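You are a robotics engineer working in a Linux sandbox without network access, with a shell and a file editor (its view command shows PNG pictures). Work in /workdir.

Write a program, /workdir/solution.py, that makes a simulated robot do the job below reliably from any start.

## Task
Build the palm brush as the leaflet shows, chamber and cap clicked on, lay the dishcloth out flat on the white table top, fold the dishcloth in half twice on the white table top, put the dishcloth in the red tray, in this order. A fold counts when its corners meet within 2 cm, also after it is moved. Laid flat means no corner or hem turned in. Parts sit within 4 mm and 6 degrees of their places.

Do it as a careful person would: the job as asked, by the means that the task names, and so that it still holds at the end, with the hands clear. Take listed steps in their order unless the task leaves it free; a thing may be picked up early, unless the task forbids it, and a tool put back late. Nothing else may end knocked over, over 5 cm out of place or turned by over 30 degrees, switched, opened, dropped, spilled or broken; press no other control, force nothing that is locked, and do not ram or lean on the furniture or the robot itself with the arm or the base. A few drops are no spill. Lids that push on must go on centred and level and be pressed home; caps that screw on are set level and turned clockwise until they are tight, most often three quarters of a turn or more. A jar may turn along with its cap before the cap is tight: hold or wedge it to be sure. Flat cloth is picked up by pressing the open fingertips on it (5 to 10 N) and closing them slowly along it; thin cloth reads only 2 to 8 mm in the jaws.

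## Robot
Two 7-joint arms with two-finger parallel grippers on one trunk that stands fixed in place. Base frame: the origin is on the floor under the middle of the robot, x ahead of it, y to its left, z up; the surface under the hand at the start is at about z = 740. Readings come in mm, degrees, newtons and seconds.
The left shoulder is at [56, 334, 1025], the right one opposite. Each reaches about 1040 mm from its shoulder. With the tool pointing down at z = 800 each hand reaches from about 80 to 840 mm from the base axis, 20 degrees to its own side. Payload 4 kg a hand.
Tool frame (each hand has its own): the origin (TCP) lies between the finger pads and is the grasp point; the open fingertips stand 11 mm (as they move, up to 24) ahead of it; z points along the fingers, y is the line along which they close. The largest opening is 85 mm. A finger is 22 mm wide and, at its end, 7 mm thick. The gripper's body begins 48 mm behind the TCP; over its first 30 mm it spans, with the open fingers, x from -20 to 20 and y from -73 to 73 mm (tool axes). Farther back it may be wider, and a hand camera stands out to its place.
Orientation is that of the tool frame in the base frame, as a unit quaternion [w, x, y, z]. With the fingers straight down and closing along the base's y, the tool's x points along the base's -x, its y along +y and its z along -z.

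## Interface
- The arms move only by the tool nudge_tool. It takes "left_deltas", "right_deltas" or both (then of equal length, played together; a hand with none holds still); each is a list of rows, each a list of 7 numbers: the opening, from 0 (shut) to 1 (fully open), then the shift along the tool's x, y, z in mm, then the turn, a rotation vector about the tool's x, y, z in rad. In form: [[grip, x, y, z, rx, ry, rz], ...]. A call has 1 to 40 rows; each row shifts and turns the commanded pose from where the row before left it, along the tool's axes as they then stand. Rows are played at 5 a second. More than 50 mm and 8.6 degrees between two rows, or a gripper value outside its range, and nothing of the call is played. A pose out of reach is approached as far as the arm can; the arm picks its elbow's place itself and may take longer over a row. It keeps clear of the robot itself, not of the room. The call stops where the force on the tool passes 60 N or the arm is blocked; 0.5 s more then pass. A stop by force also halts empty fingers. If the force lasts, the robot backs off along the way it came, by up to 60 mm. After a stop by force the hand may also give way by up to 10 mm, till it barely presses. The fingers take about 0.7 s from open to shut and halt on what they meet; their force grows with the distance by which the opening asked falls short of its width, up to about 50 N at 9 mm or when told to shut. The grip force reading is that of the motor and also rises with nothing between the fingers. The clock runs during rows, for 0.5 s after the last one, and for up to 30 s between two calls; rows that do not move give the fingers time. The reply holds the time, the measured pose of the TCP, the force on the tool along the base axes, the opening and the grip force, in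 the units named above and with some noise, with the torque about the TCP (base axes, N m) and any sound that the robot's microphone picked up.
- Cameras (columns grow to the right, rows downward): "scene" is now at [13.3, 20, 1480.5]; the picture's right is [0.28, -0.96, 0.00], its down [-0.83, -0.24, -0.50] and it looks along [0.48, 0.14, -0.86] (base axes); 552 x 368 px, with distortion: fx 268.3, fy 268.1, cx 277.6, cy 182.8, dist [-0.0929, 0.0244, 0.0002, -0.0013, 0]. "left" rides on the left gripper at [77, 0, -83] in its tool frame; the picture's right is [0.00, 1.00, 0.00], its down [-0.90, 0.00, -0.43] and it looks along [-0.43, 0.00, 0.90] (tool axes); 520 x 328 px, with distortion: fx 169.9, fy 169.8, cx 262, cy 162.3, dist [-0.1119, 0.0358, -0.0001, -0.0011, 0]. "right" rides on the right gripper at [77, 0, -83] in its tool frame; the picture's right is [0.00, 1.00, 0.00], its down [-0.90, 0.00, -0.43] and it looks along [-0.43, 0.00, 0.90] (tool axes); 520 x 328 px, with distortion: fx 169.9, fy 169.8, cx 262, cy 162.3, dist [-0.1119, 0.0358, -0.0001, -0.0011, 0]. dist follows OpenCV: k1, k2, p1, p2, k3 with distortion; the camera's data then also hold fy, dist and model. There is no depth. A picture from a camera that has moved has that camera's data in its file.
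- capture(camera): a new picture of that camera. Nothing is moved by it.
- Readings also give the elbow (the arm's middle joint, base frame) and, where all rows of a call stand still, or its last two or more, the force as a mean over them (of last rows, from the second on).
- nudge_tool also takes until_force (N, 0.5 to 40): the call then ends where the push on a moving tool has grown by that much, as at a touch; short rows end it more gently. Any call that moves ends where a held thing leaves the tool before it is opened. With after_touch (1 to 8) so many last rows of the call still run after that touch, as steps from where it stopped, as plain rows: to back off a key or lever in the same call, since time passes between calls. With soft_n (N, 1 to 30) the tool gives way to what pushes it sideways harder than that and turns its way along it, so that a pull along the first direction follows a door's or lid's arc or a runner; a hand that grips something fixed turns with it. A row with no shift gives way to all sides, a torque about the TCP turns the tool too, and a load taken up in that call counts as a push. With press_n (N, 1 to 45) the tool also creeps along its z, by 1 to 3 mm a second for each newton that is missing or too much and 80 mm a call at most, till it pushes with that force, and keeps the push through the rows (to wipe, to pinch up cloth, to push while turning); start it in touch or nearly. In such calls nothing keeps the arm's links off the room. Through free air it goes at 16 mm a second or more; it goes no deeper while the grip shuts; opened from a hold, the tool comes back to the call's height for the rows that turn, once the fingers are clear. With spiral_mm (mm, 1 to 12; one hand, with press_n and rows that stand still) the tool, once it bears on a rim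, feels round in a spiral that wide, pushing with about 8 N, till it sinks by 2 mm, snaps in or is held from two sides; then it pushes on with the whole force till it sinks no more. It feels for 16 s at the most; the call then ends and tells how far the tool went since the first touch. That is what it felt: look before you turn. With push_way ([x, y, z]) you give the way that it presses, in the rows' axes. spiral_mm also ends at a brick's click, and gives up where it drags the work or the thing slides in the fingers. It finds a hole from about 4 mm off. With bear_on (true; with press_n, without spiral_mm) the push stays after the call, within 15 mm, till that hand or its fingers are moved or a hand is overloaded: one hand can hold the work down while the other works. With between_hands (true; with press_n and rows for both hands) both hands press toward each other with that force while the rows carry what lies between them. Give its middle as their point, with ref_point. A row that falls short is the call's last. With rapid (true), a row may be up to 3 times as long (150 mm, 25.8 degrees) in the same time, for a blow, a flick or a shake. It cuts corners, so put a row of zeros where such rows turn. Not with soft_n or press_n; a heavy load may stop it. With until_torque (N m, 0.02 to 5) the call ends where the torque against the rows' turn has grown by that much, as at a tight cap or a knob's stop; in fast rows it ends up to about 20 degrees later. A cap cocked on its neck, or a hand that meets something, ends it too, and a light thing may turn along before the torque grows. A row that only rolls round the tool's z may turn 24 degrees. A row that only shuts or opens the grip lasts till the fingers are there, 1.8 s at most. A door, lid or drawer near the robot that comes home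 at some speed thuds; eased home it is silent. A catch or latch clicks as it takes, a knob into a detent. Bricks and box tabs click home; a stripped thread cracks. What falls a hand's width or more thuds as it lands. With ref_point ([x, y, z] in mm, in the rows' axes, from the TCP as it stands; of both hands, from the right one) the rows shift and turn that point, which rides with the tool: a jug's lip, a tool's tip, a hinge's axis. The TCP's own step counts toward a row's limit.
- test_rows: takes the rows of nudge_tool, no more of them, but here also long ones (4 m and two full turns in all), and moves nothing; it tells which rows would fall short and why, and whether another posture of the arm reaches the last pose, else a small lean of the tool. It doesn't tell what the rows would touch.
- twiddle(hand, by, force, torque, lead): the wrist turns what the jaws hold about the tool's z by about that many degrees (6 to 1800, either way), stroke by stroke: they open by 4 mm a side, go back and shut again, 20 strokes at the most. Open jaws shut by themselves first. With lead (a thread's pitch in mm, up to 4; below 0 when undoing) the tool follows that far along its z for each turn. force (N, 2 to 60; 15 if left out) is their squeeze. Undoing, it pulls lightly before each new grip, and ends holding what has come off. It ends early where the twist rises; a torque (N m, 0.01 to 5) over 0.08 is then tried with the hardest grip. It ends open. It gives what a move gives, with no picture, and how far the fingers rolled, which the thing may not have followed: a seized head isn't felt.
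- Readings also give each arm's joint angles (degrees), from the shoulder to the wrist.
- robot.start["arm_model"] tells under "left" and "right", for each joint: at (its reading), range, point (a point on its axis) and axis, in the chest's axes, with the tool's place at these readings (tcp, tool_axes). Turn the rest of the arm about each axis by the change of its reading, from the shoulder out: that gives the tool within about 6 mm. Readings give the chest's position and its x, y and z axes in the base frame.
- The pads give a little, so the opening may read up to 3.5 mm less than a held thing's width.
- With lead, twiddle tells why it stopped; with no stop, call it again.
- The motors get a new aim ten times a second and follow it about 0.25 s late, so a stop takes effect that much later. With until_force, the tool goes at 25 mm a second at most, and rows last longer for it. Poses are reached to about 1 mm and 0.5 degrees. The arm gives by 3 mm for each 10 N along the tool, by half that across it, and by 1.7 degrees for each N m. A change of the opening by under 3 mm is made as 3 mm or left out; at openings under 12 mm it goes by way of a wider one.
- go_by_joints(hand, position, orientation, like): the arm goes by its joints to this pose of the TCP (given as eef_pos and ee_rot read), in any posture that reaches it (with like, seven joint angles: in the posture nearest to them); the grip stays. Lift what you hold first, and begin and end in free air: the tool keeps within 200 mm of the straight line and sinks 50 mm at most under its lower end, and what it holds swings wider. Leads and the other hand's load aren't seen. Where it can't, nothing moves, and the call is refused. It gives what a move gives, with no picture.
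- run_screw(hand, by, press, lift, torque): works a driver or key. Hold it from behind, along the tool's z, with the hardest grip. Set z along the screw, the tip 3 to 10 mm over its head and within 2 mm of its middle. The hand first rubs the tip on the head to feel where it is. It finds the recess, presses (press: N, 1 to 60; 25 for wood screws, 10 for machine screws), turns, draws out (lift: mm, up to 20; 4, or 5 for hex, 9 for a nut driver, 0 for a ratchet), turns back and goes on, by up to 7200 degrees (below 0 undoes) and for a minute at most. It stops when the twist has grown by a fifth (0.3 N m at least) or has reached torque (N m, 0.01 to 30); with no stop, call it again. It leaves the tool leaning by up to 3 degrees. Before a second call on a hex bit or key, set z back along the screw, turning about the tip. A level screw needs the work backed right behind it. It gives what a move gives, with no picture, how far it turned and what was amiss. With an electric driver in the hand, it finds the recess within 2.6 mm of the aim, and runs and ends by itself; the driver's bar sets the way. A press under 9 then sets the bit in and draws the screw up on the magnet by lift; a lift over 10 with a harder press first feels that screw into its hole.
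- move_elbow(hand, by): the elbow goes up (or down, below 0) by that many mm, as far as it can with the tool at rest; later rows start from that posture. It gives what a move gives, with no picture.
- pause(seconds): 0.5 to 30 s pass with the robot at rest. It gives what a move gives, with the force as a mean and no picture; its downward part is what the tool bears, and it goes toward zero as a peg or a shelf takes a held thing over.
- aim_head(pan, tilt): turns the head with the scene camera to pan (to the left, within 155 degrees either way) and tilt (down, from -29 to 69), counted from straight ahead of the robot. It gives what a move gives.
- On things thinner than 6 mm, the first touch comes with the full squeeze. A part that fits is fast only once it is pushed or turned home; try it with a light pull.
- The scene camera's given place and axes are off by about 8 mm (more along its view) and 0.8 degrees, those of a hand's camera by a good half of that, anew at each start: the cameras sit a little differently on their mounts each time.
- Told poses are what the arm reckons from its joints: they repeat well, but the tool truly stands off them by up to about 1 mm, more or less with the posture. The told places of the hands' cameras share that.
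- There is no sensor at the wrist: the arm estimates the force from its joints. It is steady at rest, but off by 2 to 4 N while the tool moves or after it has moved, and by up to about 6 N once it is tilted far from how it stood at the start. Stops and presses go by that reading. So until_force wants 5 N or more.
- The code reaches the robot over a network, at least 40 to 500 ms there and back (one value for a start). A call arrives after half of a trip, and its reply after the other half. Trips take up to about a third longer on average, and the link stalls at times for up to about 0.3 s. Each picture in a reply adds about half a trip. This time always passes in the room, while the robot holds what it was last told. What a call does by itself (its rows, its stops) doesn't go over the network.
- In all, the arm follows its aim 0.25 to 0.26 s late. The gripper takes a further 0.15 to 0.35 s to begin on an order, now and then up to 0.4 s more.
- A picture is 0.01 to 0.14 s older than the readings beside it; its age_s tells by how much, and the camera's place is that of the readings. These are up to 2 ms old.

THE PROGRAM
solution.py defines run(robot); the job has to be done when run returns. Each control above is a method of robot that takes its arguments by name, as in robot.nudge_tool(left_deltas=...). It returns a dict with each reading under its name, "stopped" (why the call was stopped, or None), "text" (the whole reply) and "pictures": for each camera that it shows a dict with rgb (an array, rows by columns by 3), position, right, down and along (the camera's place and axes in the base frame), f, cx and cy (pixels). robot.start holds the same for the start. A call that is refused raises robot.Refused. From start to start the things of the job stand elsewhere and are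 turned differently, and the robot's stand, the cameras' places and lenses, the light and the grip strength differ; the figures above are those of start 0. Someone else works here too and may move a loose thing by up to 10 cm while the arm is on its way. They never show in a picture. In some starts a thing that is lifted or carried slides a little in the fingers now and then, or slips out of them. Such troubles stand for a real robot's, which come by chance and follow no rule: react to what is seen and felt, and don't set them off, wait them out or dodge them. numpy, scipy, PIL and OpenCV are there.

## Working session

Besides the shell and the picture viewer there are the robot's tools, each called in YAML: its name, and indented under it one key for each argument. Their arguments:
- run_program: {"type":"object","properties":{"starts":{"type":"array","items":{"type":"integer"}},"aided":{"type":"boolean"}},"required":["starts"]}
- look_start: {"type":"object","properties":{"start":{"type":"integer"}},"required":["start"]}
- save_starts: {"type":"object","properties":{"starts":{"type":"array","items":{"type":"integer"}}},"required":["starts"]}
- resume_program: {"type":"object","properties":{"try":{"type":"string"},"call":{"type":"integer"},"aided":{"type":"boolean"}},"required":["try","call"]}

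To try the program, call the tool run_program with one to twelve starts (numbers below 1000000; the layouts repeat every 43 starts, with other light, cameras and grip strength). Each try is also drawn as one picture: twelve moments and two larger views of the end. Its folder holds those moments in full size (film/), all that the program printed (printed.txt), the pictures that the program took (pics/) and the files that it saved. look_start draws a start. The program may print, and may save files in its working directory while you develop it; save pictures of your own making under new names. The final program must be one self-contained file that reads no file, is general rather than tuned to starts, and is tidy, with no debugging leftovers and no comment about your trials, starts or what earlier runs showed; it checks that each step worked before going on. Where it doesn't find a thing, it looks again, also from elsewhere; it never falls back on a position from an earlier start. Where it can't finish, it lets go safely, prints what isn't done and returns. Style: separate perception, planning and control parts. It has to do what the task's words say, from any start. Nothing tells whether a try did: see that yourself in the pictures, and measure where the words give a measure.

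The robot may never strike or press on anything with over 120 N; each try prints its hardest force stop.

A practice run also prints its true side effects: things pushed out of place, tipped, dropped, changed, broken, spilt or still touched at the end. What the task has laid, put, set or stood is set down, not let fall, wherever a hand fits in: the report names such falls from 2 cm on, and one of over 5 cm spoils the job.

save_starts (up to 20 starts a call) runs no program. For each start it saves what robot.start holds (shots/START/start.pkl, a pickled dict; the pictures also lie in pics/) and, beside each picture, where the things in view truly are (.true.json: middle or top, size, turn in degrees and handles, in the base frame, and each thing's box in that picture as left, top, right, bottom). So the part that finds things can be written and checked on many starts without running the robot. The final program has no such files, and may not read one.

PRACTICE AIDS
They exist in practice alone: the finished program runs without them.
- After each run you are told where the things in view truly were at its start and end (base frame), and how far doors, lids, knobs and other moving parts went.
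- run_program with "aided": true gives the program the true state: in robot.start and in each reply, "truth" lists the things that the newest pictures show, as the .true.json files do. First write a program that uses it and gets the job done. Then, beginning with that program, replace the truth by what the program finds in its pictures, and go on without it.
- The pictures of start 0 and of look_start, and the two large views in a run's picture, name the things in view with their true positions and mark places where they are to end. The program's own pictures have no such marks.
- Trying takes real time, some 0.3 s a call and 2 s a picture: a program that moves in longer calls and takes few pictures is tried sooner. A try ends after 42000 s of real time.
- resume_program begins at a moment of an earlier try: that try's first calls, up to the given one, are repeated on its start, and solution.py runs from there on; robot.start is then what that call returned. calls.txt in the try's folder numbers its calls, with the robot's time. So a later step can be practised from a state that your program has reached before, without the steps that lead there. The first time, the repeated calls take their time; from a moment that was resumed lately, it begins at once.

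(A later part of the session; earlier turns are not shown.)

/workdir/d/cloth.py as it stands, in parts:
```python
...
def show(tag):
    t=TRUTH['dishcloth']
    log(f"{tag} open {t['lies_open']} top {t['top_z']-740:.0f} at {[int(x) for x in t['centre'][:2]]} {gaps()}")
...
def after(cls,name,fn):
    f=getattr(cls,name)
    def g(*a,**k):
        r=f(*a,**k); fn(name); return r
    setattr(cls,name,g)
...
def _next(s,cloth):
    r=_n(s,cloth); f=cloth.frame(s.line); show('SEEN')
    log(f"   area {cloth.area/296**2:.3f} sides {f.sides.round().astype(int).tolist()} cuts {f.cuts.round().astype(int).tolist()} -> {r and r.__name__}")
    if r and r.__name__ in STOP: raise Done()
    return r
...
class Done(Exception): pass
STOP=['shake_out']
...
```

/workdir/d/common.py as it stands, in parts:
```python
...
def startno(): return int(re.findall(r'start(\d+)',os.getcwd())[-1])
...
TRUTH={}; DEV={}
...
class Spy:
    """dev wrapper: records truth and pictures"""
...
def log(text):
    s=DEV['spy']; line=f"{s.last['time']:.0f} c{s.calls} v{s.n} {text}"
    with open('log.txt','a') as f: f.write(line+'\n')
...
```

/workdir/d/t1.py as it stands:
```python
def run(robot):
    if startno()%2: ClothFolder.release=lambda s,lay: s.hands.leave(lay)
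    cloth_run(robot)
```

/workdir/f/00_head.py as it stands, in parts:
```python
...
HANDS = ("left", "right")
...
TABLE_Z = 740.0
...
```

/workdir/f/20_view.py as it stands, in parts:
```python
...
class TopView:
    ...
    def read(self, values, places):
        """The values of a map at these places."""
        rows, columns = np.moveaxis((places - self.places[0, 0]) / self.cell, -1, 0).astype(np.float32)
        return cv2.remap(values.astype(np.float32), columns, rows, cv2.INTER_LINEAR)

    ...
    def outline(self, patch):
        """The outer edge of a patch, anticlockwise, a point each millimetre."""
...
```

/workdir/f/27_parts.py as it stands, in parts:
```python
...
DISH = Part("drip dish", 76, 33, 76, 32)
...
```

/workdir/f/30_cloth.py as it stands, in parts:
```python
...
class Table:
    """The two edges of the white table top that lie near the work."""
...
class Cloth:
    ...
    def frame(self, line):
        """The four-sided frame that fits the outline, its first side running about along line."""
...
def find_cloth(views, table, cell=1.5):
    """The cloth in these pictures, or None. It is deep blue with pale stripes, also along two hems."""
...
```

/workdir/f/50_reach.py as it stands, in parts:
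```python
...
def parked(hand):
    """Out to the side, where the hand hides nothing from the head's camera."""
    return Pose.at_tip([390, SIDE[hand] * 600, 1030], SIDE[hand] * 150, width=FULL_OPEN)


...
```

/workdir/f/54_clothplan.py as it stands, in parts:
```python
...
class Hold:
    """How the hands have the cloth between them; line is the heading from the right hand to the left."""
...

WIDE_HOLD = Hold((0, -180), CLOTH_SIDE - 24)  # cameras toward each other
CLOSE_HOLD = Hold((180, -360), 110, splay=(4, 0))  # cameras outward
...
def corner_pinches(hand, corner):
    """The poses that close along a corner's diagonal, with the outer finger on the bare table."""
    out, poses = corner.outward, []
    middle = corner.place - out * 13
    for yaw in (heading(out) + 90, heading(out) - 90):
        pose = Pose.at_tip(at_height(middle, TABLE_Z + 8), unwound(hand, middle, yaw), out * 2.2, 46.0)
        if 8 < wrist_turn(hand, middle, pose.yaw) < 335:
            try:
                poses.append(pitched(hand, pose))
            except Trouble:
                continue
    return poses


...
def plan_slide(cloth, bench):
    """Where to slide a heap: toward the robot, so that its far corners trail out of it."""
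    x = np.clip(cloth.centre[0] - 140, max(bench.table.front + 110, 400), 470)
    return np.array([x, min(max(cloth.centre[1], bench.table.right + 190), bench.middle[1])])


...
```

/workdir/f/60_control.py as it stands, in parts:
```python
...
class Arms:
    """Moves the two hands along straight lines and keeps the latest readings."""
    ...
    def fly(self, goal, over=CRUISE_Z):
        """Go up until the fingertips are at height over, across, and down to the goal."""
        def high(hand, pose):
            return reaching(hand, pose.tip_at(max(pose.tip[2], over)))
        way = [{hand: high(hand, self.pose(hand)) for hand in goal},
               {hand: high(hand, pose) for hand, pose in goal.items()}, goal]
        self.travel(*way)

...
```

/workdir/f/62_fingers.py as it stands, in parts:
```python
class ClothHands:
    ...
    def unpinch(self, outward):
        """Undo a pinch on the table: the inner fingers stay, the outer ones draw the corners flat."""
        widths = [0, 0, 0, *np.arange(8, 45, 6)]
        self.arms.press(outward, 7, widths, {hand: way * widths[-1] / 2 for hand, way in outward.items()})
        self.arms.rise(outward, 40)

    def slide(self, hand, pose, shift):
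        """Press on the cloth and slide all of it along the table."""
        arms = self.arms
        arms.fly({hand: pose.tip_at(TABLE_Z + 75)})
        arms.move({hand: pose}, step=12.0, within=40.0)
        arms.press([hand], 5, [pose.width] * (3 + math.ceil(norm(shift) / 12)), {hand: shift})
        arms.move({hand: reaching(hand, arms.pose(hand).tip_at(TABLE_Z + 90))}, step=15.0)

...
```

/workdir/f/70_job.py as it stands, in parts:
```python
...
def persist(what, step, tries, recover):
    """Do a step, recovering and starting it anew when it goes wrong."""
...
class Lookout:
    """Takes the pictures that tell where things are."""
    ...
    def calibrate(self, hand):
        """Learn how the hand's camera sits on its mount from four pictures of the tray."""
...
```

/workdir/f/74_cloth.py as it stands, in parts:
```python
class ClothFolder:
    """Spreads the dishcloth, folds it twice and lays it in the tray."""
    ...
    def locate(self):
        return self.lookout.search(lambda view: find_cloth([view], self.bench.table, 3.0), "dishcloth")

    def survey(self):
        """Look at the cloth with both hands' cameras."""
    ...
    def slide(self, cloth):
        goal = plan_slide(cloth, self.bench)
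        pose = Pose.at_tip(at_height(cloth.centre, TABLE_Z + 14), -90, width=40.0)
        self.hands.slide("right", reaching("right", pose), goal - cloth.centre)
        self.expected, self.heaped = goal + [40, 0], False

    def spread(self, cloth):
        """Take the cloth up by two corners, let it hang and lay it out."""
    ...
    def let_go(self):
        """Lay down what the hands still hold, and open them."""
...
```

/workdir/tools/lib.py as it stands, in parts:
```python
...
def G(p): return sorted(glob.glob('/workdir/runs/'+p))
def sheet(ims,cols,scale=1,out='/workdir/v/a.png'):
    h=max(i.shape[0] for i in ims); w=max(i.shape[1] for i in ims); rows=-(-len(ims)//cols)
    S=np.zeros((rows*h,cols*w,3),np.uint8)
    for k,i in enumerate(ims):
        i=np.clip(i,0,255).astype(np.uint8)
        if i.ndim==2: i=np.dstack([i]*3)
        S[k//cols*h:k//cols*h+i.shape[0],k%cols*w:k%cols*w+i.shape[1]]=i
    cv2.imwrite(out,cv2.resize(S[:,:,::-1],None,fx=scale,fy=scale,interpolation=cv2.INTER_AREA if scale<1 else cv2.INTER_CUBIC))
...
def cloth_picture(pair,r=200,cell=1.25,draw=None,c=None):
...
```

```bash
cd /workdir
cat > tools/lg <<'E'
#!/bin/bash
# lg RUN [pattern] : compact logs
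for d in /workdir/runs/$1*; do echo "== ${d##*/}"; grep -v "span\|by joints\|left the tool" $d/log.txt | grep -E "${2:-.}" | cut -c1-170 | head -${3:-32}; grep -A0 "Error" $d/printed.txt | tail -1 | cut -c1-200; done
E
chmod +x tools/lg
cat >> tools/lib.py <<'E'
def frame_draw(im,P,vs):
    c=find_cloth(vs,Table(215,-640))
    if c is None: return
    for p in c.outline[::5]: cv2.circle(im,P(p),0,(255,255,0),-1)
    for k in c.frame(90).corners: cv2.circle(im,P(k),1,(0,255,0),-1)
def pair(d,n): return (f'/workdir/runs/{d}/v{n-1:03d}_left.pkl',f'/workdir/runs/{d}/v{n:03d}_right.pkl')
E
cat > /tmp/p.py <<'E'
exec(open('/workdir/tools/lib.py').read())
d='066_start36'
sheet([cloth_picture(pair(d,n),r,r/240,frame_draw) for n,r in((21,180),(23,180),(27,180),(31,110),(35,130))],3)
E
python /tmp/p.py
```

```text
(no output)
```

View /workdir/v/a.png

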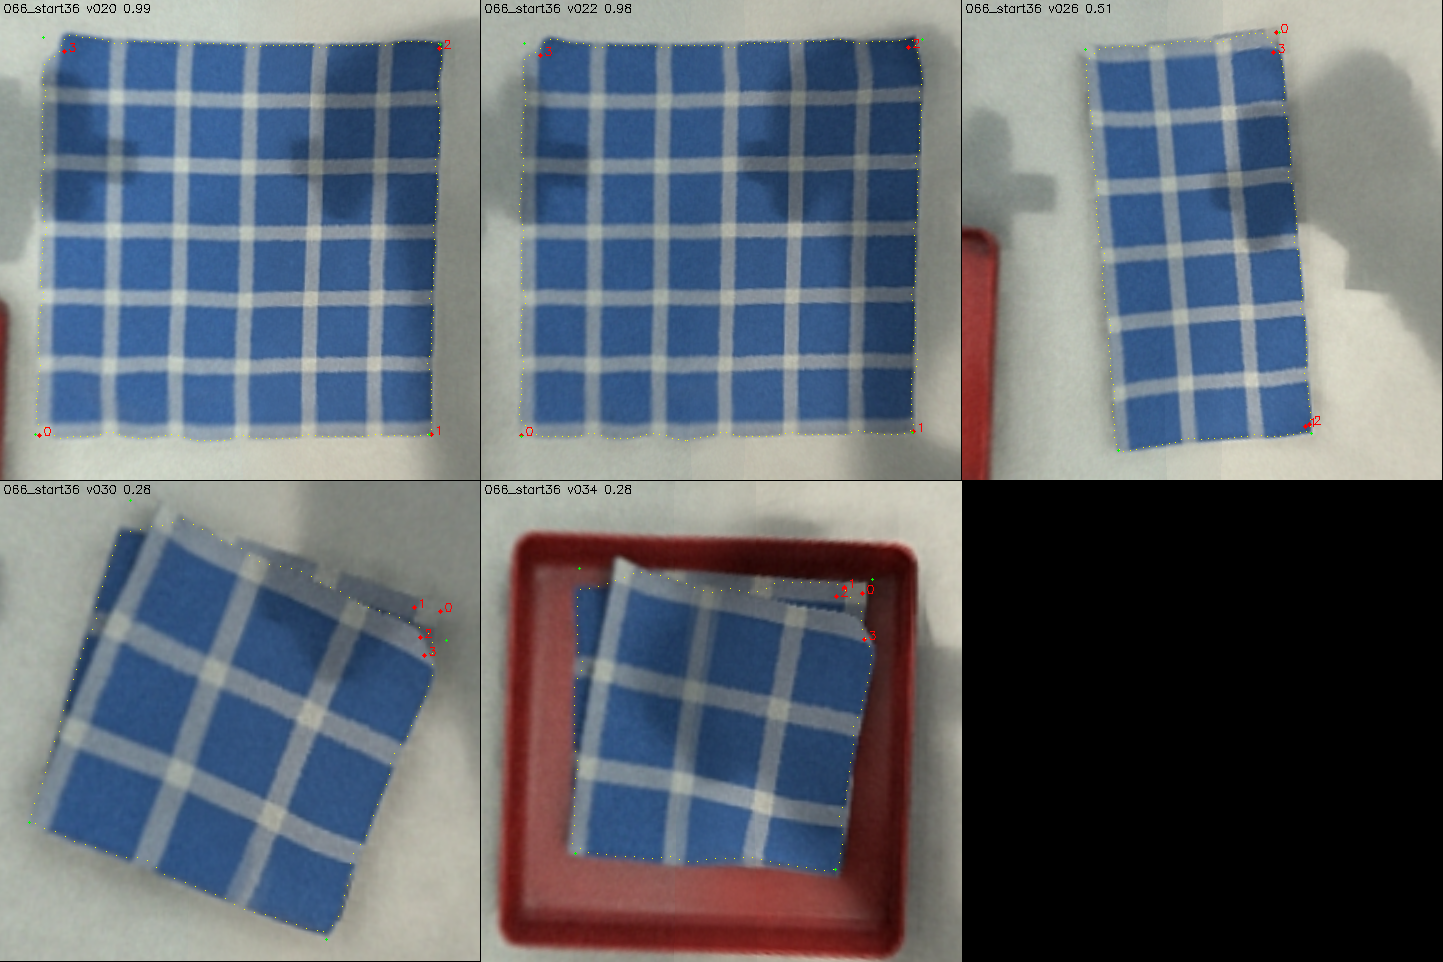

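```bash
cd /workdir && python - <<'E'
p='f/54_clothplan.py'; s=open(p).read()
s=s.replace('''    """The poses that close along a corner's diagonal, with the outer finger on the bare table."""
    out, poses = corner.outward, []
    middle = corner.place - out * 13
''','''    """The poses that close along a corner's diagonal, with both fingers on the cloth."""
    out, poses = corner.outward, []
    middle = corner.place - out * (CORNER_FLAP + CORNER_BITE / 2)
''').replace("out * 2.2, 46.0)","width=CORNER_BITE)")
s=s.replace("WIDE_HOLD = Hold(","CORNER_FLAP, CORNER_BITE = 20.0, 48.0  # the cloth beyond the fingers and between them\nWIDE_HOLD = Hold(")
open(p,'w').write(s)
p='f/62_fingers.py'; s=open(p).read()
s=s.replace("widths = [0, 0, 0, *np.arange(8, 45, 6)]","widths = [0, 0, 0, *np.linspace(8, CORNER_BITE + CORNER_FLAP - 2, 10)]")
open(p,'w').write(s)
p='f/74_cloth.py'; s=open(p).read()
s=s.replace('''        goal = plan_slide(cloth, self.bench)
''','''        goal = plan_slide(cloth, self.bench)
        self.arms.fly({"left": parked("left")})
''')
open(p,'w').write(s)
p='d/cloth.py'; s=open(p).read()
s=s.replace("    if r and r.__name__ in STOP: raise Done()","    DEV['n']=DEV.get('n',0)+1\n    if (r and r.__name__ in STOP) or DEV['n']>DEV.get('max',10): raise Done()")
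open(p,'w').write(s)
E
cat > d/t2.py <<'E'
after(ClothHands,'unpinch',rel)
def run(robot):
    global CORNER_FLAP,CORNER_BITE,corner_pairs
    CORNER_FLAP,CORNER_BITE={16:(20,48),36:(26,44),31:(18,54),40:(30,50)}[startno()]
    robot=Spy(robot); A=Arms(robot); L=Lookout(A)
    for h in HANDS: persist('calibrate',lambda:L.calibrate(h),3,A.park)
    F=ClothFolder(A,L,L.locate(DISH,TABLE_Z)); F.slide(F.locate()); cp=corner_pairs; near=False
    for k in range(3):
        c=F.survey(); show('SEEN')
        if TRUTH['dishcloth']['lies_open']>.9:
            if near: return
            corner_pairs=lambda c:[p for p in cp(c) if p[1]==1]; near=True
        try: F.spread(c)
        except Trouble as t: log(f'TROUBLE {t}'); F.let_go()
    c=F.survey(); show('SEEN')
E
./mk cloth t2
```

```text
(no output)
```

run_program:
  starts: [16,36,31,40]
  aided: true

```text
start 16: the program ran to its end; ended at 151 s after 59 calls; force stops 0; side effects: none; picture: runs/067_start16/film.png
truly, at the start (base frame, mm): drip dish middle [572.0, 68.0, 756.0], turned -90.0 degrees; drain grid middle [645.0, 156.0, 748.0], turned 85.0 degrees; bristle head middle [679.0, 0.0, 758.0], turned 30.0 degrees; soap chamber middle [669.0, 234.0, 759.0], turned 22.0 degrees; push cap middle [504.0, -42.0, 750.0], turned -47.0 degrees; dishcloth middle [583.0, -246.0, 760.0], its own corners [[555.0, -193.0, 741.0], [529.0, -290.0, 741.0], [643.0, -319.0, 741.0], [662.0, -128.0, 741.0]], 34% lying open; white table top top [610.0, 200.0, 740.0], turned 90.0 degrees; set tray top [364.0, 125.0, 744.0], turned -86.0 degrees; sandal soap middle [455.0, 365.0, 749.0], turned -81.0 degrees; rose soap middle [370.0, 365.0, 749.0], turned -95.0 degrees; red tray middle [364.0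, 125.0, 754.0], turned -86.0 degrees; sampler box right back ear middle [511.0, 464.0, 741.0], turned to 0.0 degrees (shut 90.0, open 0.0); sampler box right side middle [422.0, 464.0, 741.0], turned to -0.0 degrees (shut 90.0, open 0.0); sampler box right lid wing middle [598.0, 475.0, 741.0], turned to 0.0 degrees (shut 90.0, open 0.0); sampler box right front ear middle [332.0, 464.0, 741.0], turned to -0.0 degrees (shut 90.0, open 0.0); brush leaflet middle [871.0, 61.0, 873.0], turned -88.0 degrees
truly, at the end (base frame, mm): drip dish middle [572.0, 68.0, 756.0], turned -90.0 degrees; drain grid middle [645.0, 156.0, 748.0], turned 85.0 degrees; bristle head middle [679.0, 0.0, 758.0], turned 30.0 degrees; soap chamber middle [669.0, 234.0, 759.0], turned 22.0 degrees; push cap middle [504.0, -42.0, 750.0], turned -47.0 degrees; dishcloth middle [503.0, -226.0, 742.0], its own corners [[370.0, -80.0, 741.0], [376.0, -362.0, 741.0], [647.0, -366.0, 741.0], [644.0, -76.0, 745.0]], 94% lying open; white table top top [610.0, 200.0, 740.0], turned 90.0 degrees; set tray top [364.0, 125.0, 744.0], turned -86.0 degrees; red tray middle [364.0, 125.0, 754.0], turned -86.0 degrees; sweeper cover middle [580.0, -630.0, 757.0], turned -90.0 degrees; dust pan middle [705.0, -630.0, 756.0], turned -90.0 degrees; brush leaflet middle [871.0, 61.0, 873.0], turned -88.0 degrees; dust pan middle [775.0, -630.0, 756.0], turned -90.0 degrees
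truly, parts that move: sampler box right back ear turns from 90 (shut) to 0 (open) degrees: 0 at the start, 0 to 0 on the way, 0 at the end; sampler box right side turns from 90 (shut) to 0 (open) degrees: -0 at the start, -0 to -0 on the way, -0 at the end; sampler box right lid wing turns from 90 (shut) to 0 (open) degrees: 0 at the start, 0 to 0 on the way, 0 at the end; sampler box right front ear turns from 90 (shut) to 0 (open) degrees: -0 at the start, -0 to -0 on the way, -0 at the end; sampler box front wall turns from 90 (shut) to 0 (open) degrees: -0 at the start, -0 to -0 on the way, -0 at the end; sampler box left side turns from 90 (shut) to 0 (open) degrees: -0 at the start, -0 to -0 on the way, -0 at the end; sampler box wall top turns from 90 (shut) to 0 (open) degrees: -0 at the start, -0 to -0 on the way, -0 at the end; sampler box left front ear turns from 90 (shut) to 0 (open) degrees: -0 at the start, -0 to -0 on the way, -0 at the end

start 36: the program ran to its end; ended at 151 s after 68 calls; force stops 0; side effects: none; picture: runs/067_start36/film.png
truly, at the start (base frame, mm): drip dish middle [550.0, -3.0, 756.0], turned -112.0 degrees; drain grid middle [558.0, 276.0, 748.0], turned 143.0 degrees; bristle head middle [702.0, -67.0, 758.0], turned -53.0 degrees; soap chamber middle [605.0, 177.0, 759.0], turned -60.0 degrees; push cap middle [722.0, 135.0, 750.0], turned -124.0 degrees; dishcloth middle [583.0, -299.0, 758.0], its own corners [[531.0, -246.0, 741.0], [541.0, -351.0, 741.0], [665.0, -371.0, 741.0], [682.0, -178.0, 741.0]], 39% lying open; white table top top [610.0, 150.0, 740.0], turned 90.0 degrees; set tray top [342.0, 11.0, 744.0], turned -92.0 degrees; sandal soap middle [455.0, 315.0, 749.0],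 turned -81.0 degrees; rose soap middle [370.0, 315.0, 749.0], turned -95.0 degrees; sampler box right back ear middle [511.0, 414.0, 741.0], turned to 0.0 degrees (shut 90.0, open 0.0); red tray middle [342.0, 11.0, 754.0], turned -92.0 degrees; sampler box right side middle [422.0, 414.0, 741.0], turned to -0.0 degrees (shut 90.0, open 0.0); sampler box right lid wing middle [598.0, 425.0, 741.0], turned to 0.0 degrees (shut 90.0, open 0.0); sampler box right front ear middle [332.0, 414.0, 741.0], turned to -0.0 degrees (shut 90.0, open 0.0); brush leaflet middle [885.0, -17.0, 873.0], turned -82.0 degrees
truly, at the end (base frame, mm): drip dish middle [550.0, -3.0, 756.0], turned -112.0 degrees; drain grid middle [558.0, 276.0, 748.0], turned 143.0 degrees; bristle head middle [702.0, -67.0, 758.0], turned -53.0 degrees; soap chamber middle [605.0, 177.0, 759.0], turned -60.0 degrees; push cap middle [722.0, 135.0, 750.0], turned -124.0 degrees; dishcloth middle [520.0, -274.0, 743.0], its own corners [[381.0, -130.0, 741.0], [394.0, -423.0, 741.0], [657.0, -420.0, 741.0], [664.0, -127.0, 741.0]], 94% lying open; white table top top [610.0, 150.0, 740.0], turned 90.0 degrees; set tray top [342.0, 11.0, 744.0], turned -92.0 degrees; red tray middle [342.0, 11.0, 754.0], turned -92.0 degrees; sweeper cover middle [580.0, -680.0, 757.0], turned -90.0 degrees; dust pan middle [705.0, -680.0, 756.0], turned -90.0 degrees; brush leaflet middle [885.0, -17.0, 873.0], turned -82.0 degrees; dust pan middle [775.0, -680.0, 756.0], turned -90.0 degrees
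truly, parts that move: sampler box right back ear turns from 90 (shut) to 0 (open) degrees: 0 at the start, 0 to 0 on the way, 0 at the end; sampler box right side turns from 90 (shut) to 0 (open) degrees: -0 at the start, -0 to -0 on the way, -0 at the end; sampler box right lid wing turns from 90 (shut) to 0 (open) degrees: 0 at the start, 0 to 0 on the way, 0 at the end; sampler box right front ear turns from 90 (shut) to 0 (open) degrees: -0 at the start, -0 to -0 on the way, -0 at the end; sampler box left side turns from 90 (shut) to 0 (open) degrees: -0 at the start, -0 to -0 on the way, -0 at the end; sampler box left front ear turns from 90 (shut) to 0 (open) degrees: -0 at the start, -0 to -0 on the way, -0 at the end; sampler box front wall turns from 90 (shut) to 0 (open) degrees: -0 at the start, -0 to -0 on the way, -0 at the end; sampler box wall top turns from 90 (shut) to 0 (open) degrees: -0 at the start, -0 to -0 on the way, -0 at the end

start 31: the program ran to its end; ended at 215 s after 85 calls; force stops 0; side effects: none; picture: runs/067_start31/film.png
truly, at the start (base frame, mm): drip dish middle [587.0, 86.0, 756.0], turned 0.0 degrees; drain grid middle [577.0, 191.0, 748.0], turned -119.0 degrees; bristle head middle [696.0, 87.0, 758.0], turned 53.0 degrees; soap chamber middle [610.0, -13.0, 759.0], turned -144.0 degrees; push cap middle [447.0, 219.0, 750.0], turned -142.0 degrees; dishcloth middle [566.0, -274.0, 759.0], its own corners [[537.0, -261.0, 741.0], [533.0, -343.0, 741.0], [664.0, -354.0, 741.0], [664.0, -174.0, 741.0]], 30% lying open; white table top top [610.0, 150.0, 740.0], turned 90.0 degrees; set tray top [406.0, 50.0, 744.0], turned -94.0 degrees; sandal soap middle [455.0, 315.0, 749.0], turned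 -81.0 degrees; rose soap middle [370.0, 315.0, 749.0], turned -95.0 degrees; sampler box right back ear middle [511.0, 414.0, 741.0], turned to 0.0 degrees (shut 90.0, open 0.0); sampler box right side middle [422.0, 414.0, 741.0], turned to -0.0 degrees (shut 90.0, open 0.0); sampler box right lid wing middle [598.0, 425.0, 741.0], turned to 0.0 degrees (shut 90.0, open 0.0); red tray middle [406.0, 50.0, 754.0], turned -94.0 degrees; sampler box right front ear middle [332.0, 414.0, 741.0], turned to -0.0 degrees (shut 90.0, open 0.0); sampler box back wall middle [511.0, 520.0, 741.0], turned to -0.0 degrees (shut 90.0, open 0.0)
truly, at the end (base frame, mm): drip dish middle [587.0, 86.0, 756.0], turned 0.0 degrees; drain grid middle [577.0, 191.0, 748.0], turned -119.0 degrees; bristle head middle [696.0, 87.0, 758.0], turned 53.0 degrees; soap chamber middle [610.0, -13.0, 759.0], turned -144.0 degrees; push cap middle [447.0, 219.0, 750.0], turned -142.0 degrees; dishcloth middle [523.0, -260.0, 744.0], its own corners [[392.0, -146.0, 741.0], [411.0, -311.0, 742.0], [616.0, -383.0, 741.0], [651.0, -101.0, 743.0]], 78% lying open; white table top top [610.0, 150.0, 740.0], turned 90.0 degrees; set tray top [406.0, 50.0, 744.0], turned -94.0 degrees; red tray middle [406.0, 50.0, 754.0], turned -94.0 degrees; sweeper cover middle [580.0, -680.0, 757.0], turned -90.0 degrees; dust pan middle [705.0, -680.0, 756.0], turned -90.0 degrees; dust pan middle [775.0, -680.0, 756.0], turned -90.0 degrees; brush leaflet middle [899.0, 64.0, 873.0], turned -86.0 degrees; sandal soap middle [455.0, 315.0, 749.0], turned -81.0 degrees
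truly, parts that move: sampler box right back ear turns from 90 (shut) to 0 (open) degrees: 0 at the start, 0 to 0 on the way, 0 at the end; sampler box right side turns from 90 (shut) to 0 (open) degrees: -0 at the start, -0 to -0 on the way, -0 at the end; sampler box right lid wing turns from 90 (shut) to 0 (open) degrees: 0 at the start, 0 to 0 on the way, 0 at the end; sampler box right front ear turns from 90 (shut) to 0 (open) degrees: -0 at the start, -0 to -0 on the way, -0 at the end; sampler box back wall turns from 90 (shut) to 0 (open) degrees: -0 at the start, -0 to -0 on the way, -0 at the end; sampler box left side turns from 90 (shut) to 0 (open) degrees: -0 at the start, -0 to -0 on the way, -0 at the end; sampler box left front ear turns from 90 (shut) to 0 (open) degrees: -0 at the start, -0 to -0 on the way, -0 at the end; sampler box front wall turns from 90 (shut) to 0 (open) degrees: -0 at the start, -0 to -0 on the way, -0 at the end

start 40: the program ran to its end; ended at 171 s after 77 calls; force stops 0; side effects: none; picture: runs/067_start40/film.png
truly, at the start (base frame, mm): drip dish middle [612.0, 316.0, 756.0], turned -161.0 degrees; drain grid middle [578.0, 12.0, 748.0], turned -63.0 degrees; bristle head middle [674.0, 144.0, 758.0], turned -109.0 degrees; soap chamber middle [594.0, 148.0, 759.0], turned -110.0 degrees; push cap middle [485.0, 209.0, 750.0], turned -12.0 degrees; dishcloth middle [545.0, -224.0, 758.0], its own corners [[465.0, -197.0, 742.0], [527.0, -297.0, 741.0], [671.0, -293.0, 744.0], [565.0, -74.0, 741.0]], 40% lying open; white table top top [610.0, 150.0, 740.0], turned 90.0 degrees; set tray top [363.0, 21.0, 744.0], turned -106.0 degrees; sandal soap middle [455.0, 315.0, 749.0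], turned -81.0 degrees; rose soap middle [370.0, 315.0, 749.0], turned -95.0 degrees; sampler box right back ear middle [511.0, 414.0, 741.0], turned to 0.0 degrees (shut 90.0, open 0.0); sampler box right side middle [422.0, 414.0, 741.0], turned to -0.0 degrees (shut 90.0, open 0.0); sampler box right lid wing middle [598.0, 425.0, 741.0], turned to 0.0 degrees (shut 90.0, open 0.0); sampler box right front ear middle [332.0, 414.0, 741.0], turned to -0.0 degrees (shut 90.0, open 0.0); red tray middle [363.0, 21.0, 754.0], turned -106.0 degrees; sampler box back wall middle [512.0, 520.0, 741.0], turned to -0.0 degrees (shut 90.0, open 0.0)
truly, at the end (base frame, mm): drip dish middle [612.0, 316.0, 756.0], turned -161.0 degrees; drain grid middle [578.0, 12.0, 748.0], turned -63.0 degrees; bristle head middle [674.0, 144.0, 758.0], turned -109.0 degrees; soap chamber middle [594.0, 148.0, 759.0], turned -110.0 degrees; push cap middle [485.0, 209.0, 750.0], turned -12.0 degrees; dishcloth middle [466.0, -314.0, 743.0], its own corners [[392.0, -170.0, 746.0], [366.0, -438.0, 742.0], [599.0, -467.0, 741.0], [610.0, -178.0, 741.0]], 86% lying open; white table top top [610.0, 150.0, 740.0], turned 90.0 degrees; set tray top [363.0, 21.0, 744.0], turned -106.0 degrees; red tray middle [363.0, 21.0, 754.0], turned -106.0 degrees; sweeper cover middle [580.0, -680.0, 757.0], turned -90.0 degrees; dust pan middle [705.0, -680.0, 756.0], turned -90.0 degrees; dust pan middle [775.0, -680.0, 756.0], turned -90.0 degrees; brush leaflet middle [852.0, 65.0, 873.0], turned -88.0 degrees
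truly, parts that move: sampler box right back ear turns from 90 (shut) to 0 (open) degrees: 0 at the start, 0 to 0 on the way, 0 at the end; sampler box right side turns from 90 (shut) to 0 (open) degrees: -0 at the start, -0 to -0 on the way, -0 at the end; sampler box right lid wing turns from 90 (shut) to 0 (open) degrees: 0 at the start, 0 to 0 on the way, 0 at the end; sampler box right front ear turns from 90 (shut) to 0 (open) degrees: -0 at the start, -0 to -0 on the way, -0 at the end; sampler box back wall turns from 90 (shut) to 0 (open) degrees: -0 at the start, -0 to -0 on the way, -0 at the end; sampler box left side turns from 90 (shut) to 0 (open) degrees: -0 at the start, -0 to -0 on the way, -0 at the end; sampler box left front ear turns from 90 (shut) to 0 (open) degrees: -0 at the start, -0 to -0 on the way, -0 at the end; sampler box front wall turns from 90 (shut) to 0 (open) degrees: -0 at the start, -0 to -0 on the way, -0 at the end
```

```bash
cd /workdir && tools/lg 067; cat > tools/sv.py <<'E'
# sv.py RUN N [r] : last N surveys of each start
import sys
exec(open('/workdir/tools/lib.py').read())
n=int(sys.argv[2]); r=int(sys.argv[3]) if len(sys.argv)>3 else 200; ims=[]
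ds=G(sys.argv[1]+'*')
for d in ds:
    seen=[int(l.split()[2][1:]) for l in open(d+'/log.txt') if ' SEEN' in l][-n:]
    row=[cloth_picture(pair(d.split('/')[-1],k),r,r/(150 if n*len(ds)>6 else 220),outline_draw if len(sys.argv)>4 else None) for k in seen]
    ims+=row+[np.zeros_like(row[0])]*(n-len(row))
sheet(ims,n if n>3 else min(2*n,len(ims)))
E
python tools/sv.py 067 3
```

```text
== 067_start16
76 c33 v15 SEEN open 0.43 top 55 at [452, -253] sides [135, 120, 161, 252] z [1, 1, 1, 1]
92 c37 v15   pinch | l c3 [12, 17, -1] w2.3 f39 l1 | r c2 [6, -17, -1] w2.0 f39 l1
112 c45 v15   lay_down | l c3 [15, 12, -5] w2.3 f39 l0 | r c2 [13, -14, -5] w2.0 f38 l0
117 c47 v15   unpinch | l c3 [29, 29, -39] w66.0 f0 l0 | r c2 [25, -10, -48] w66.0 f0 l0
125 c50 v17 SEEN open 0.98 top 11 at [514, -215] sides [295, 295, 283, 292] z [1, 1, 1, 5]
142 c54 v17   pinch | l c0 [-13, 21, -1] w0.0 f31 l0 | r c1 [-12, -16, -1] w2.3 f39 l0
142 c54 v17 TROUBLE a hand holds too little of the cloth
149 c59 v19 SEEN open 0.94 top 18 at [503, -226] sides [274, 282, 271, 290] z [1, 1, 1, 5]
== 067_start31
78 c35 v15 SEEN open 0.37 top 52 at [442, -277] sides [169, 80, 156, 172] z [1, 2, 1, 1]
104 c43 v15   pinch | l c0 [-3, 8, -6] w6.3 f35 l2 | r c2 [10, -11, -2] w2.0 f44 l0
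123 c49 v15   lay_down | l c0 [7, 5, -9] w5.9 f34 l1 | r c2 [-19, -4, -8] w2.0 f45 l1
128 c51 v15   unpinch | l c0 [30, -21, -40] w70.3 f0 l1 | r w70.3 f0 l1
132 c54 v17 SEEN open 0.42 top 50 at [400, -201] sides [179, 83, 85, 235] z [2, 1, 1, 1]
146 c58 v17   pinch | l c3 [17, 3, 0] w2.3 f45 l1 | r c2 [7, -5, -3] w2.0 f45 l0
164 c65 v17   lay_down | l c3 [13, 13, -5] w2.3 f44 l2 | r c2 [-6, -5, -7] w2.0 f45 l0
169 c67 v17   unpinch | l c3 [29, 26, -38] w71.0 f0 l3 | r c2 [-11, 4, -51] w71.0 f0 l0
172 c70 v19 SEEN open 0.79 top 20 at [529, -250] sides [266, 168, 219, 277] z [1, 2, 1, 5]
190 c74 v19   pinch | l c3 [7, 17, -1] w2.3 f45 l3 | r c2 [-10, -11, -3] w2.3 f45 l1
207 c80 v19   lay_down | l c3 [8, 17, -6] w2.3 f45 l1 | r c2 [-9, -8, -5] w2.0 f45 l0
212 c82 v19   unpinch | l c3 [18, 13, -41] w71.0 f0 l2 | r c2 [-15, 3, -48] w70.3 f0 l0
214 c85 v21 SEEN open 0.78 top 23 at [523, -260] sides [262, 166, 217, 284] z [1, 2, 1, 3]
== 067_start36
65 c33 v15 SEEN open 0.5 top 45 at [461, -305] sides [164, 131, 153, 273] z [1, 1, 1, 1]
82 c37 v15   pinch | l c3 [12, 23, -2] w2.1 f49 l6 | r c2 [4, -21, -1] w0.0 f39 l1
82 c37 v15 TROUBLE a hand holds too little of the cloth
89 c42 v17 SEEN open 0.52 top 43 at [468, -303] sides [161, 131, 153, 269] z [2, 1, 1, 1]
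108 c48 v17   pinch | l c0 [28, 22, 3] w2.8 f49 l0 | r c2 [3, -22, -1] w0.0 f40 l0
108 c48 v17 TROUBLE a hand holds too little of the cloth
115 c53 v19 SEEN open 0.54 top 45 at [468, -302] sides [157, 134, 159, 273] z [4, 1, 1, 1]
128 c57 v19   pinch | l c3 [20, 29, -1] w2.1 f49 l4 | r c2 [6, -23, -1] w2.1 f49 l1
144 c63 v19   lay_down | l c3 [19, 28, -4] w2.1 f49 l6 | r c2 [16, -17, 2] w2.1 f49 l0
148 c65 v19   unpinch | l w68.3 f0 l7 | r c2 [25, -22, -50] w68.8 f0 l0
151 c68 v21 SEEN open 0.94 top 24 at [520, -274] sides [283, 293, 263, 293] z [1, 1, 1, 1]
== 067_start40
70 c33 v15 SEEN open 0.41 top 48 at [424, -305] sides [158, 125, 161, 210] z [1, 1, 4, 1]
84 c37 v15   pinch | l c3 [11, 30, 0] w2.0 f45 l0 | r c2 [22, -10, 7] w2.0 f44 l0
105 c48 v15   lay_down | l c3 [26, 16, -7] w2.0 f44 l7 | r c2 [17, -19, 1] w2.0 f45 l0
110 c50 v15   unpinch | l c3 [22, 5, -52] w78.9 f0 l8 | r c2 [15, -17, -52] w78.0 f0 l1
117 c53 v17 SEEN open 0.95 top 18 at [517, -300] sides [289, 292, 273, 287] z [1, 1, 2, 1]
130 c57 v17   pinch | l c0 [-11, 33, 3] w1.5 f44 l1 | r c1 [-22, -25, -1] w2.4 f46 l0
146 c63 v17   lay_down | l c0 [13, 32, 6] w1.5 f44 l1 | r c1 [-21, -23, -3] w2.4 f44 l1
151 c65 v17   unpinch | l c0 [30, -13, -39] w78.9 f0 l1 | r c1 [0, -2, -45] w78.4 f0 l1
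154 c68 v19 SEEN open 0.9 top 17 at [473, -303] sides [225, 277, 262, 289] z [6, 2, 1, 1]
164 c72 v19   pinch | l c0 [7, 11, -2] w0.0 f36 l1 | r c1 [-15, -32, 0] w2.7 f45 l1
164 c72 v19 TROUBLE a hand holds too little of the cloth
170 c77 v21 SEEN open 0.86 top 19 at [466, -314] sides [218, 269, 234, 289] z [6, 2, 1, 1]
```

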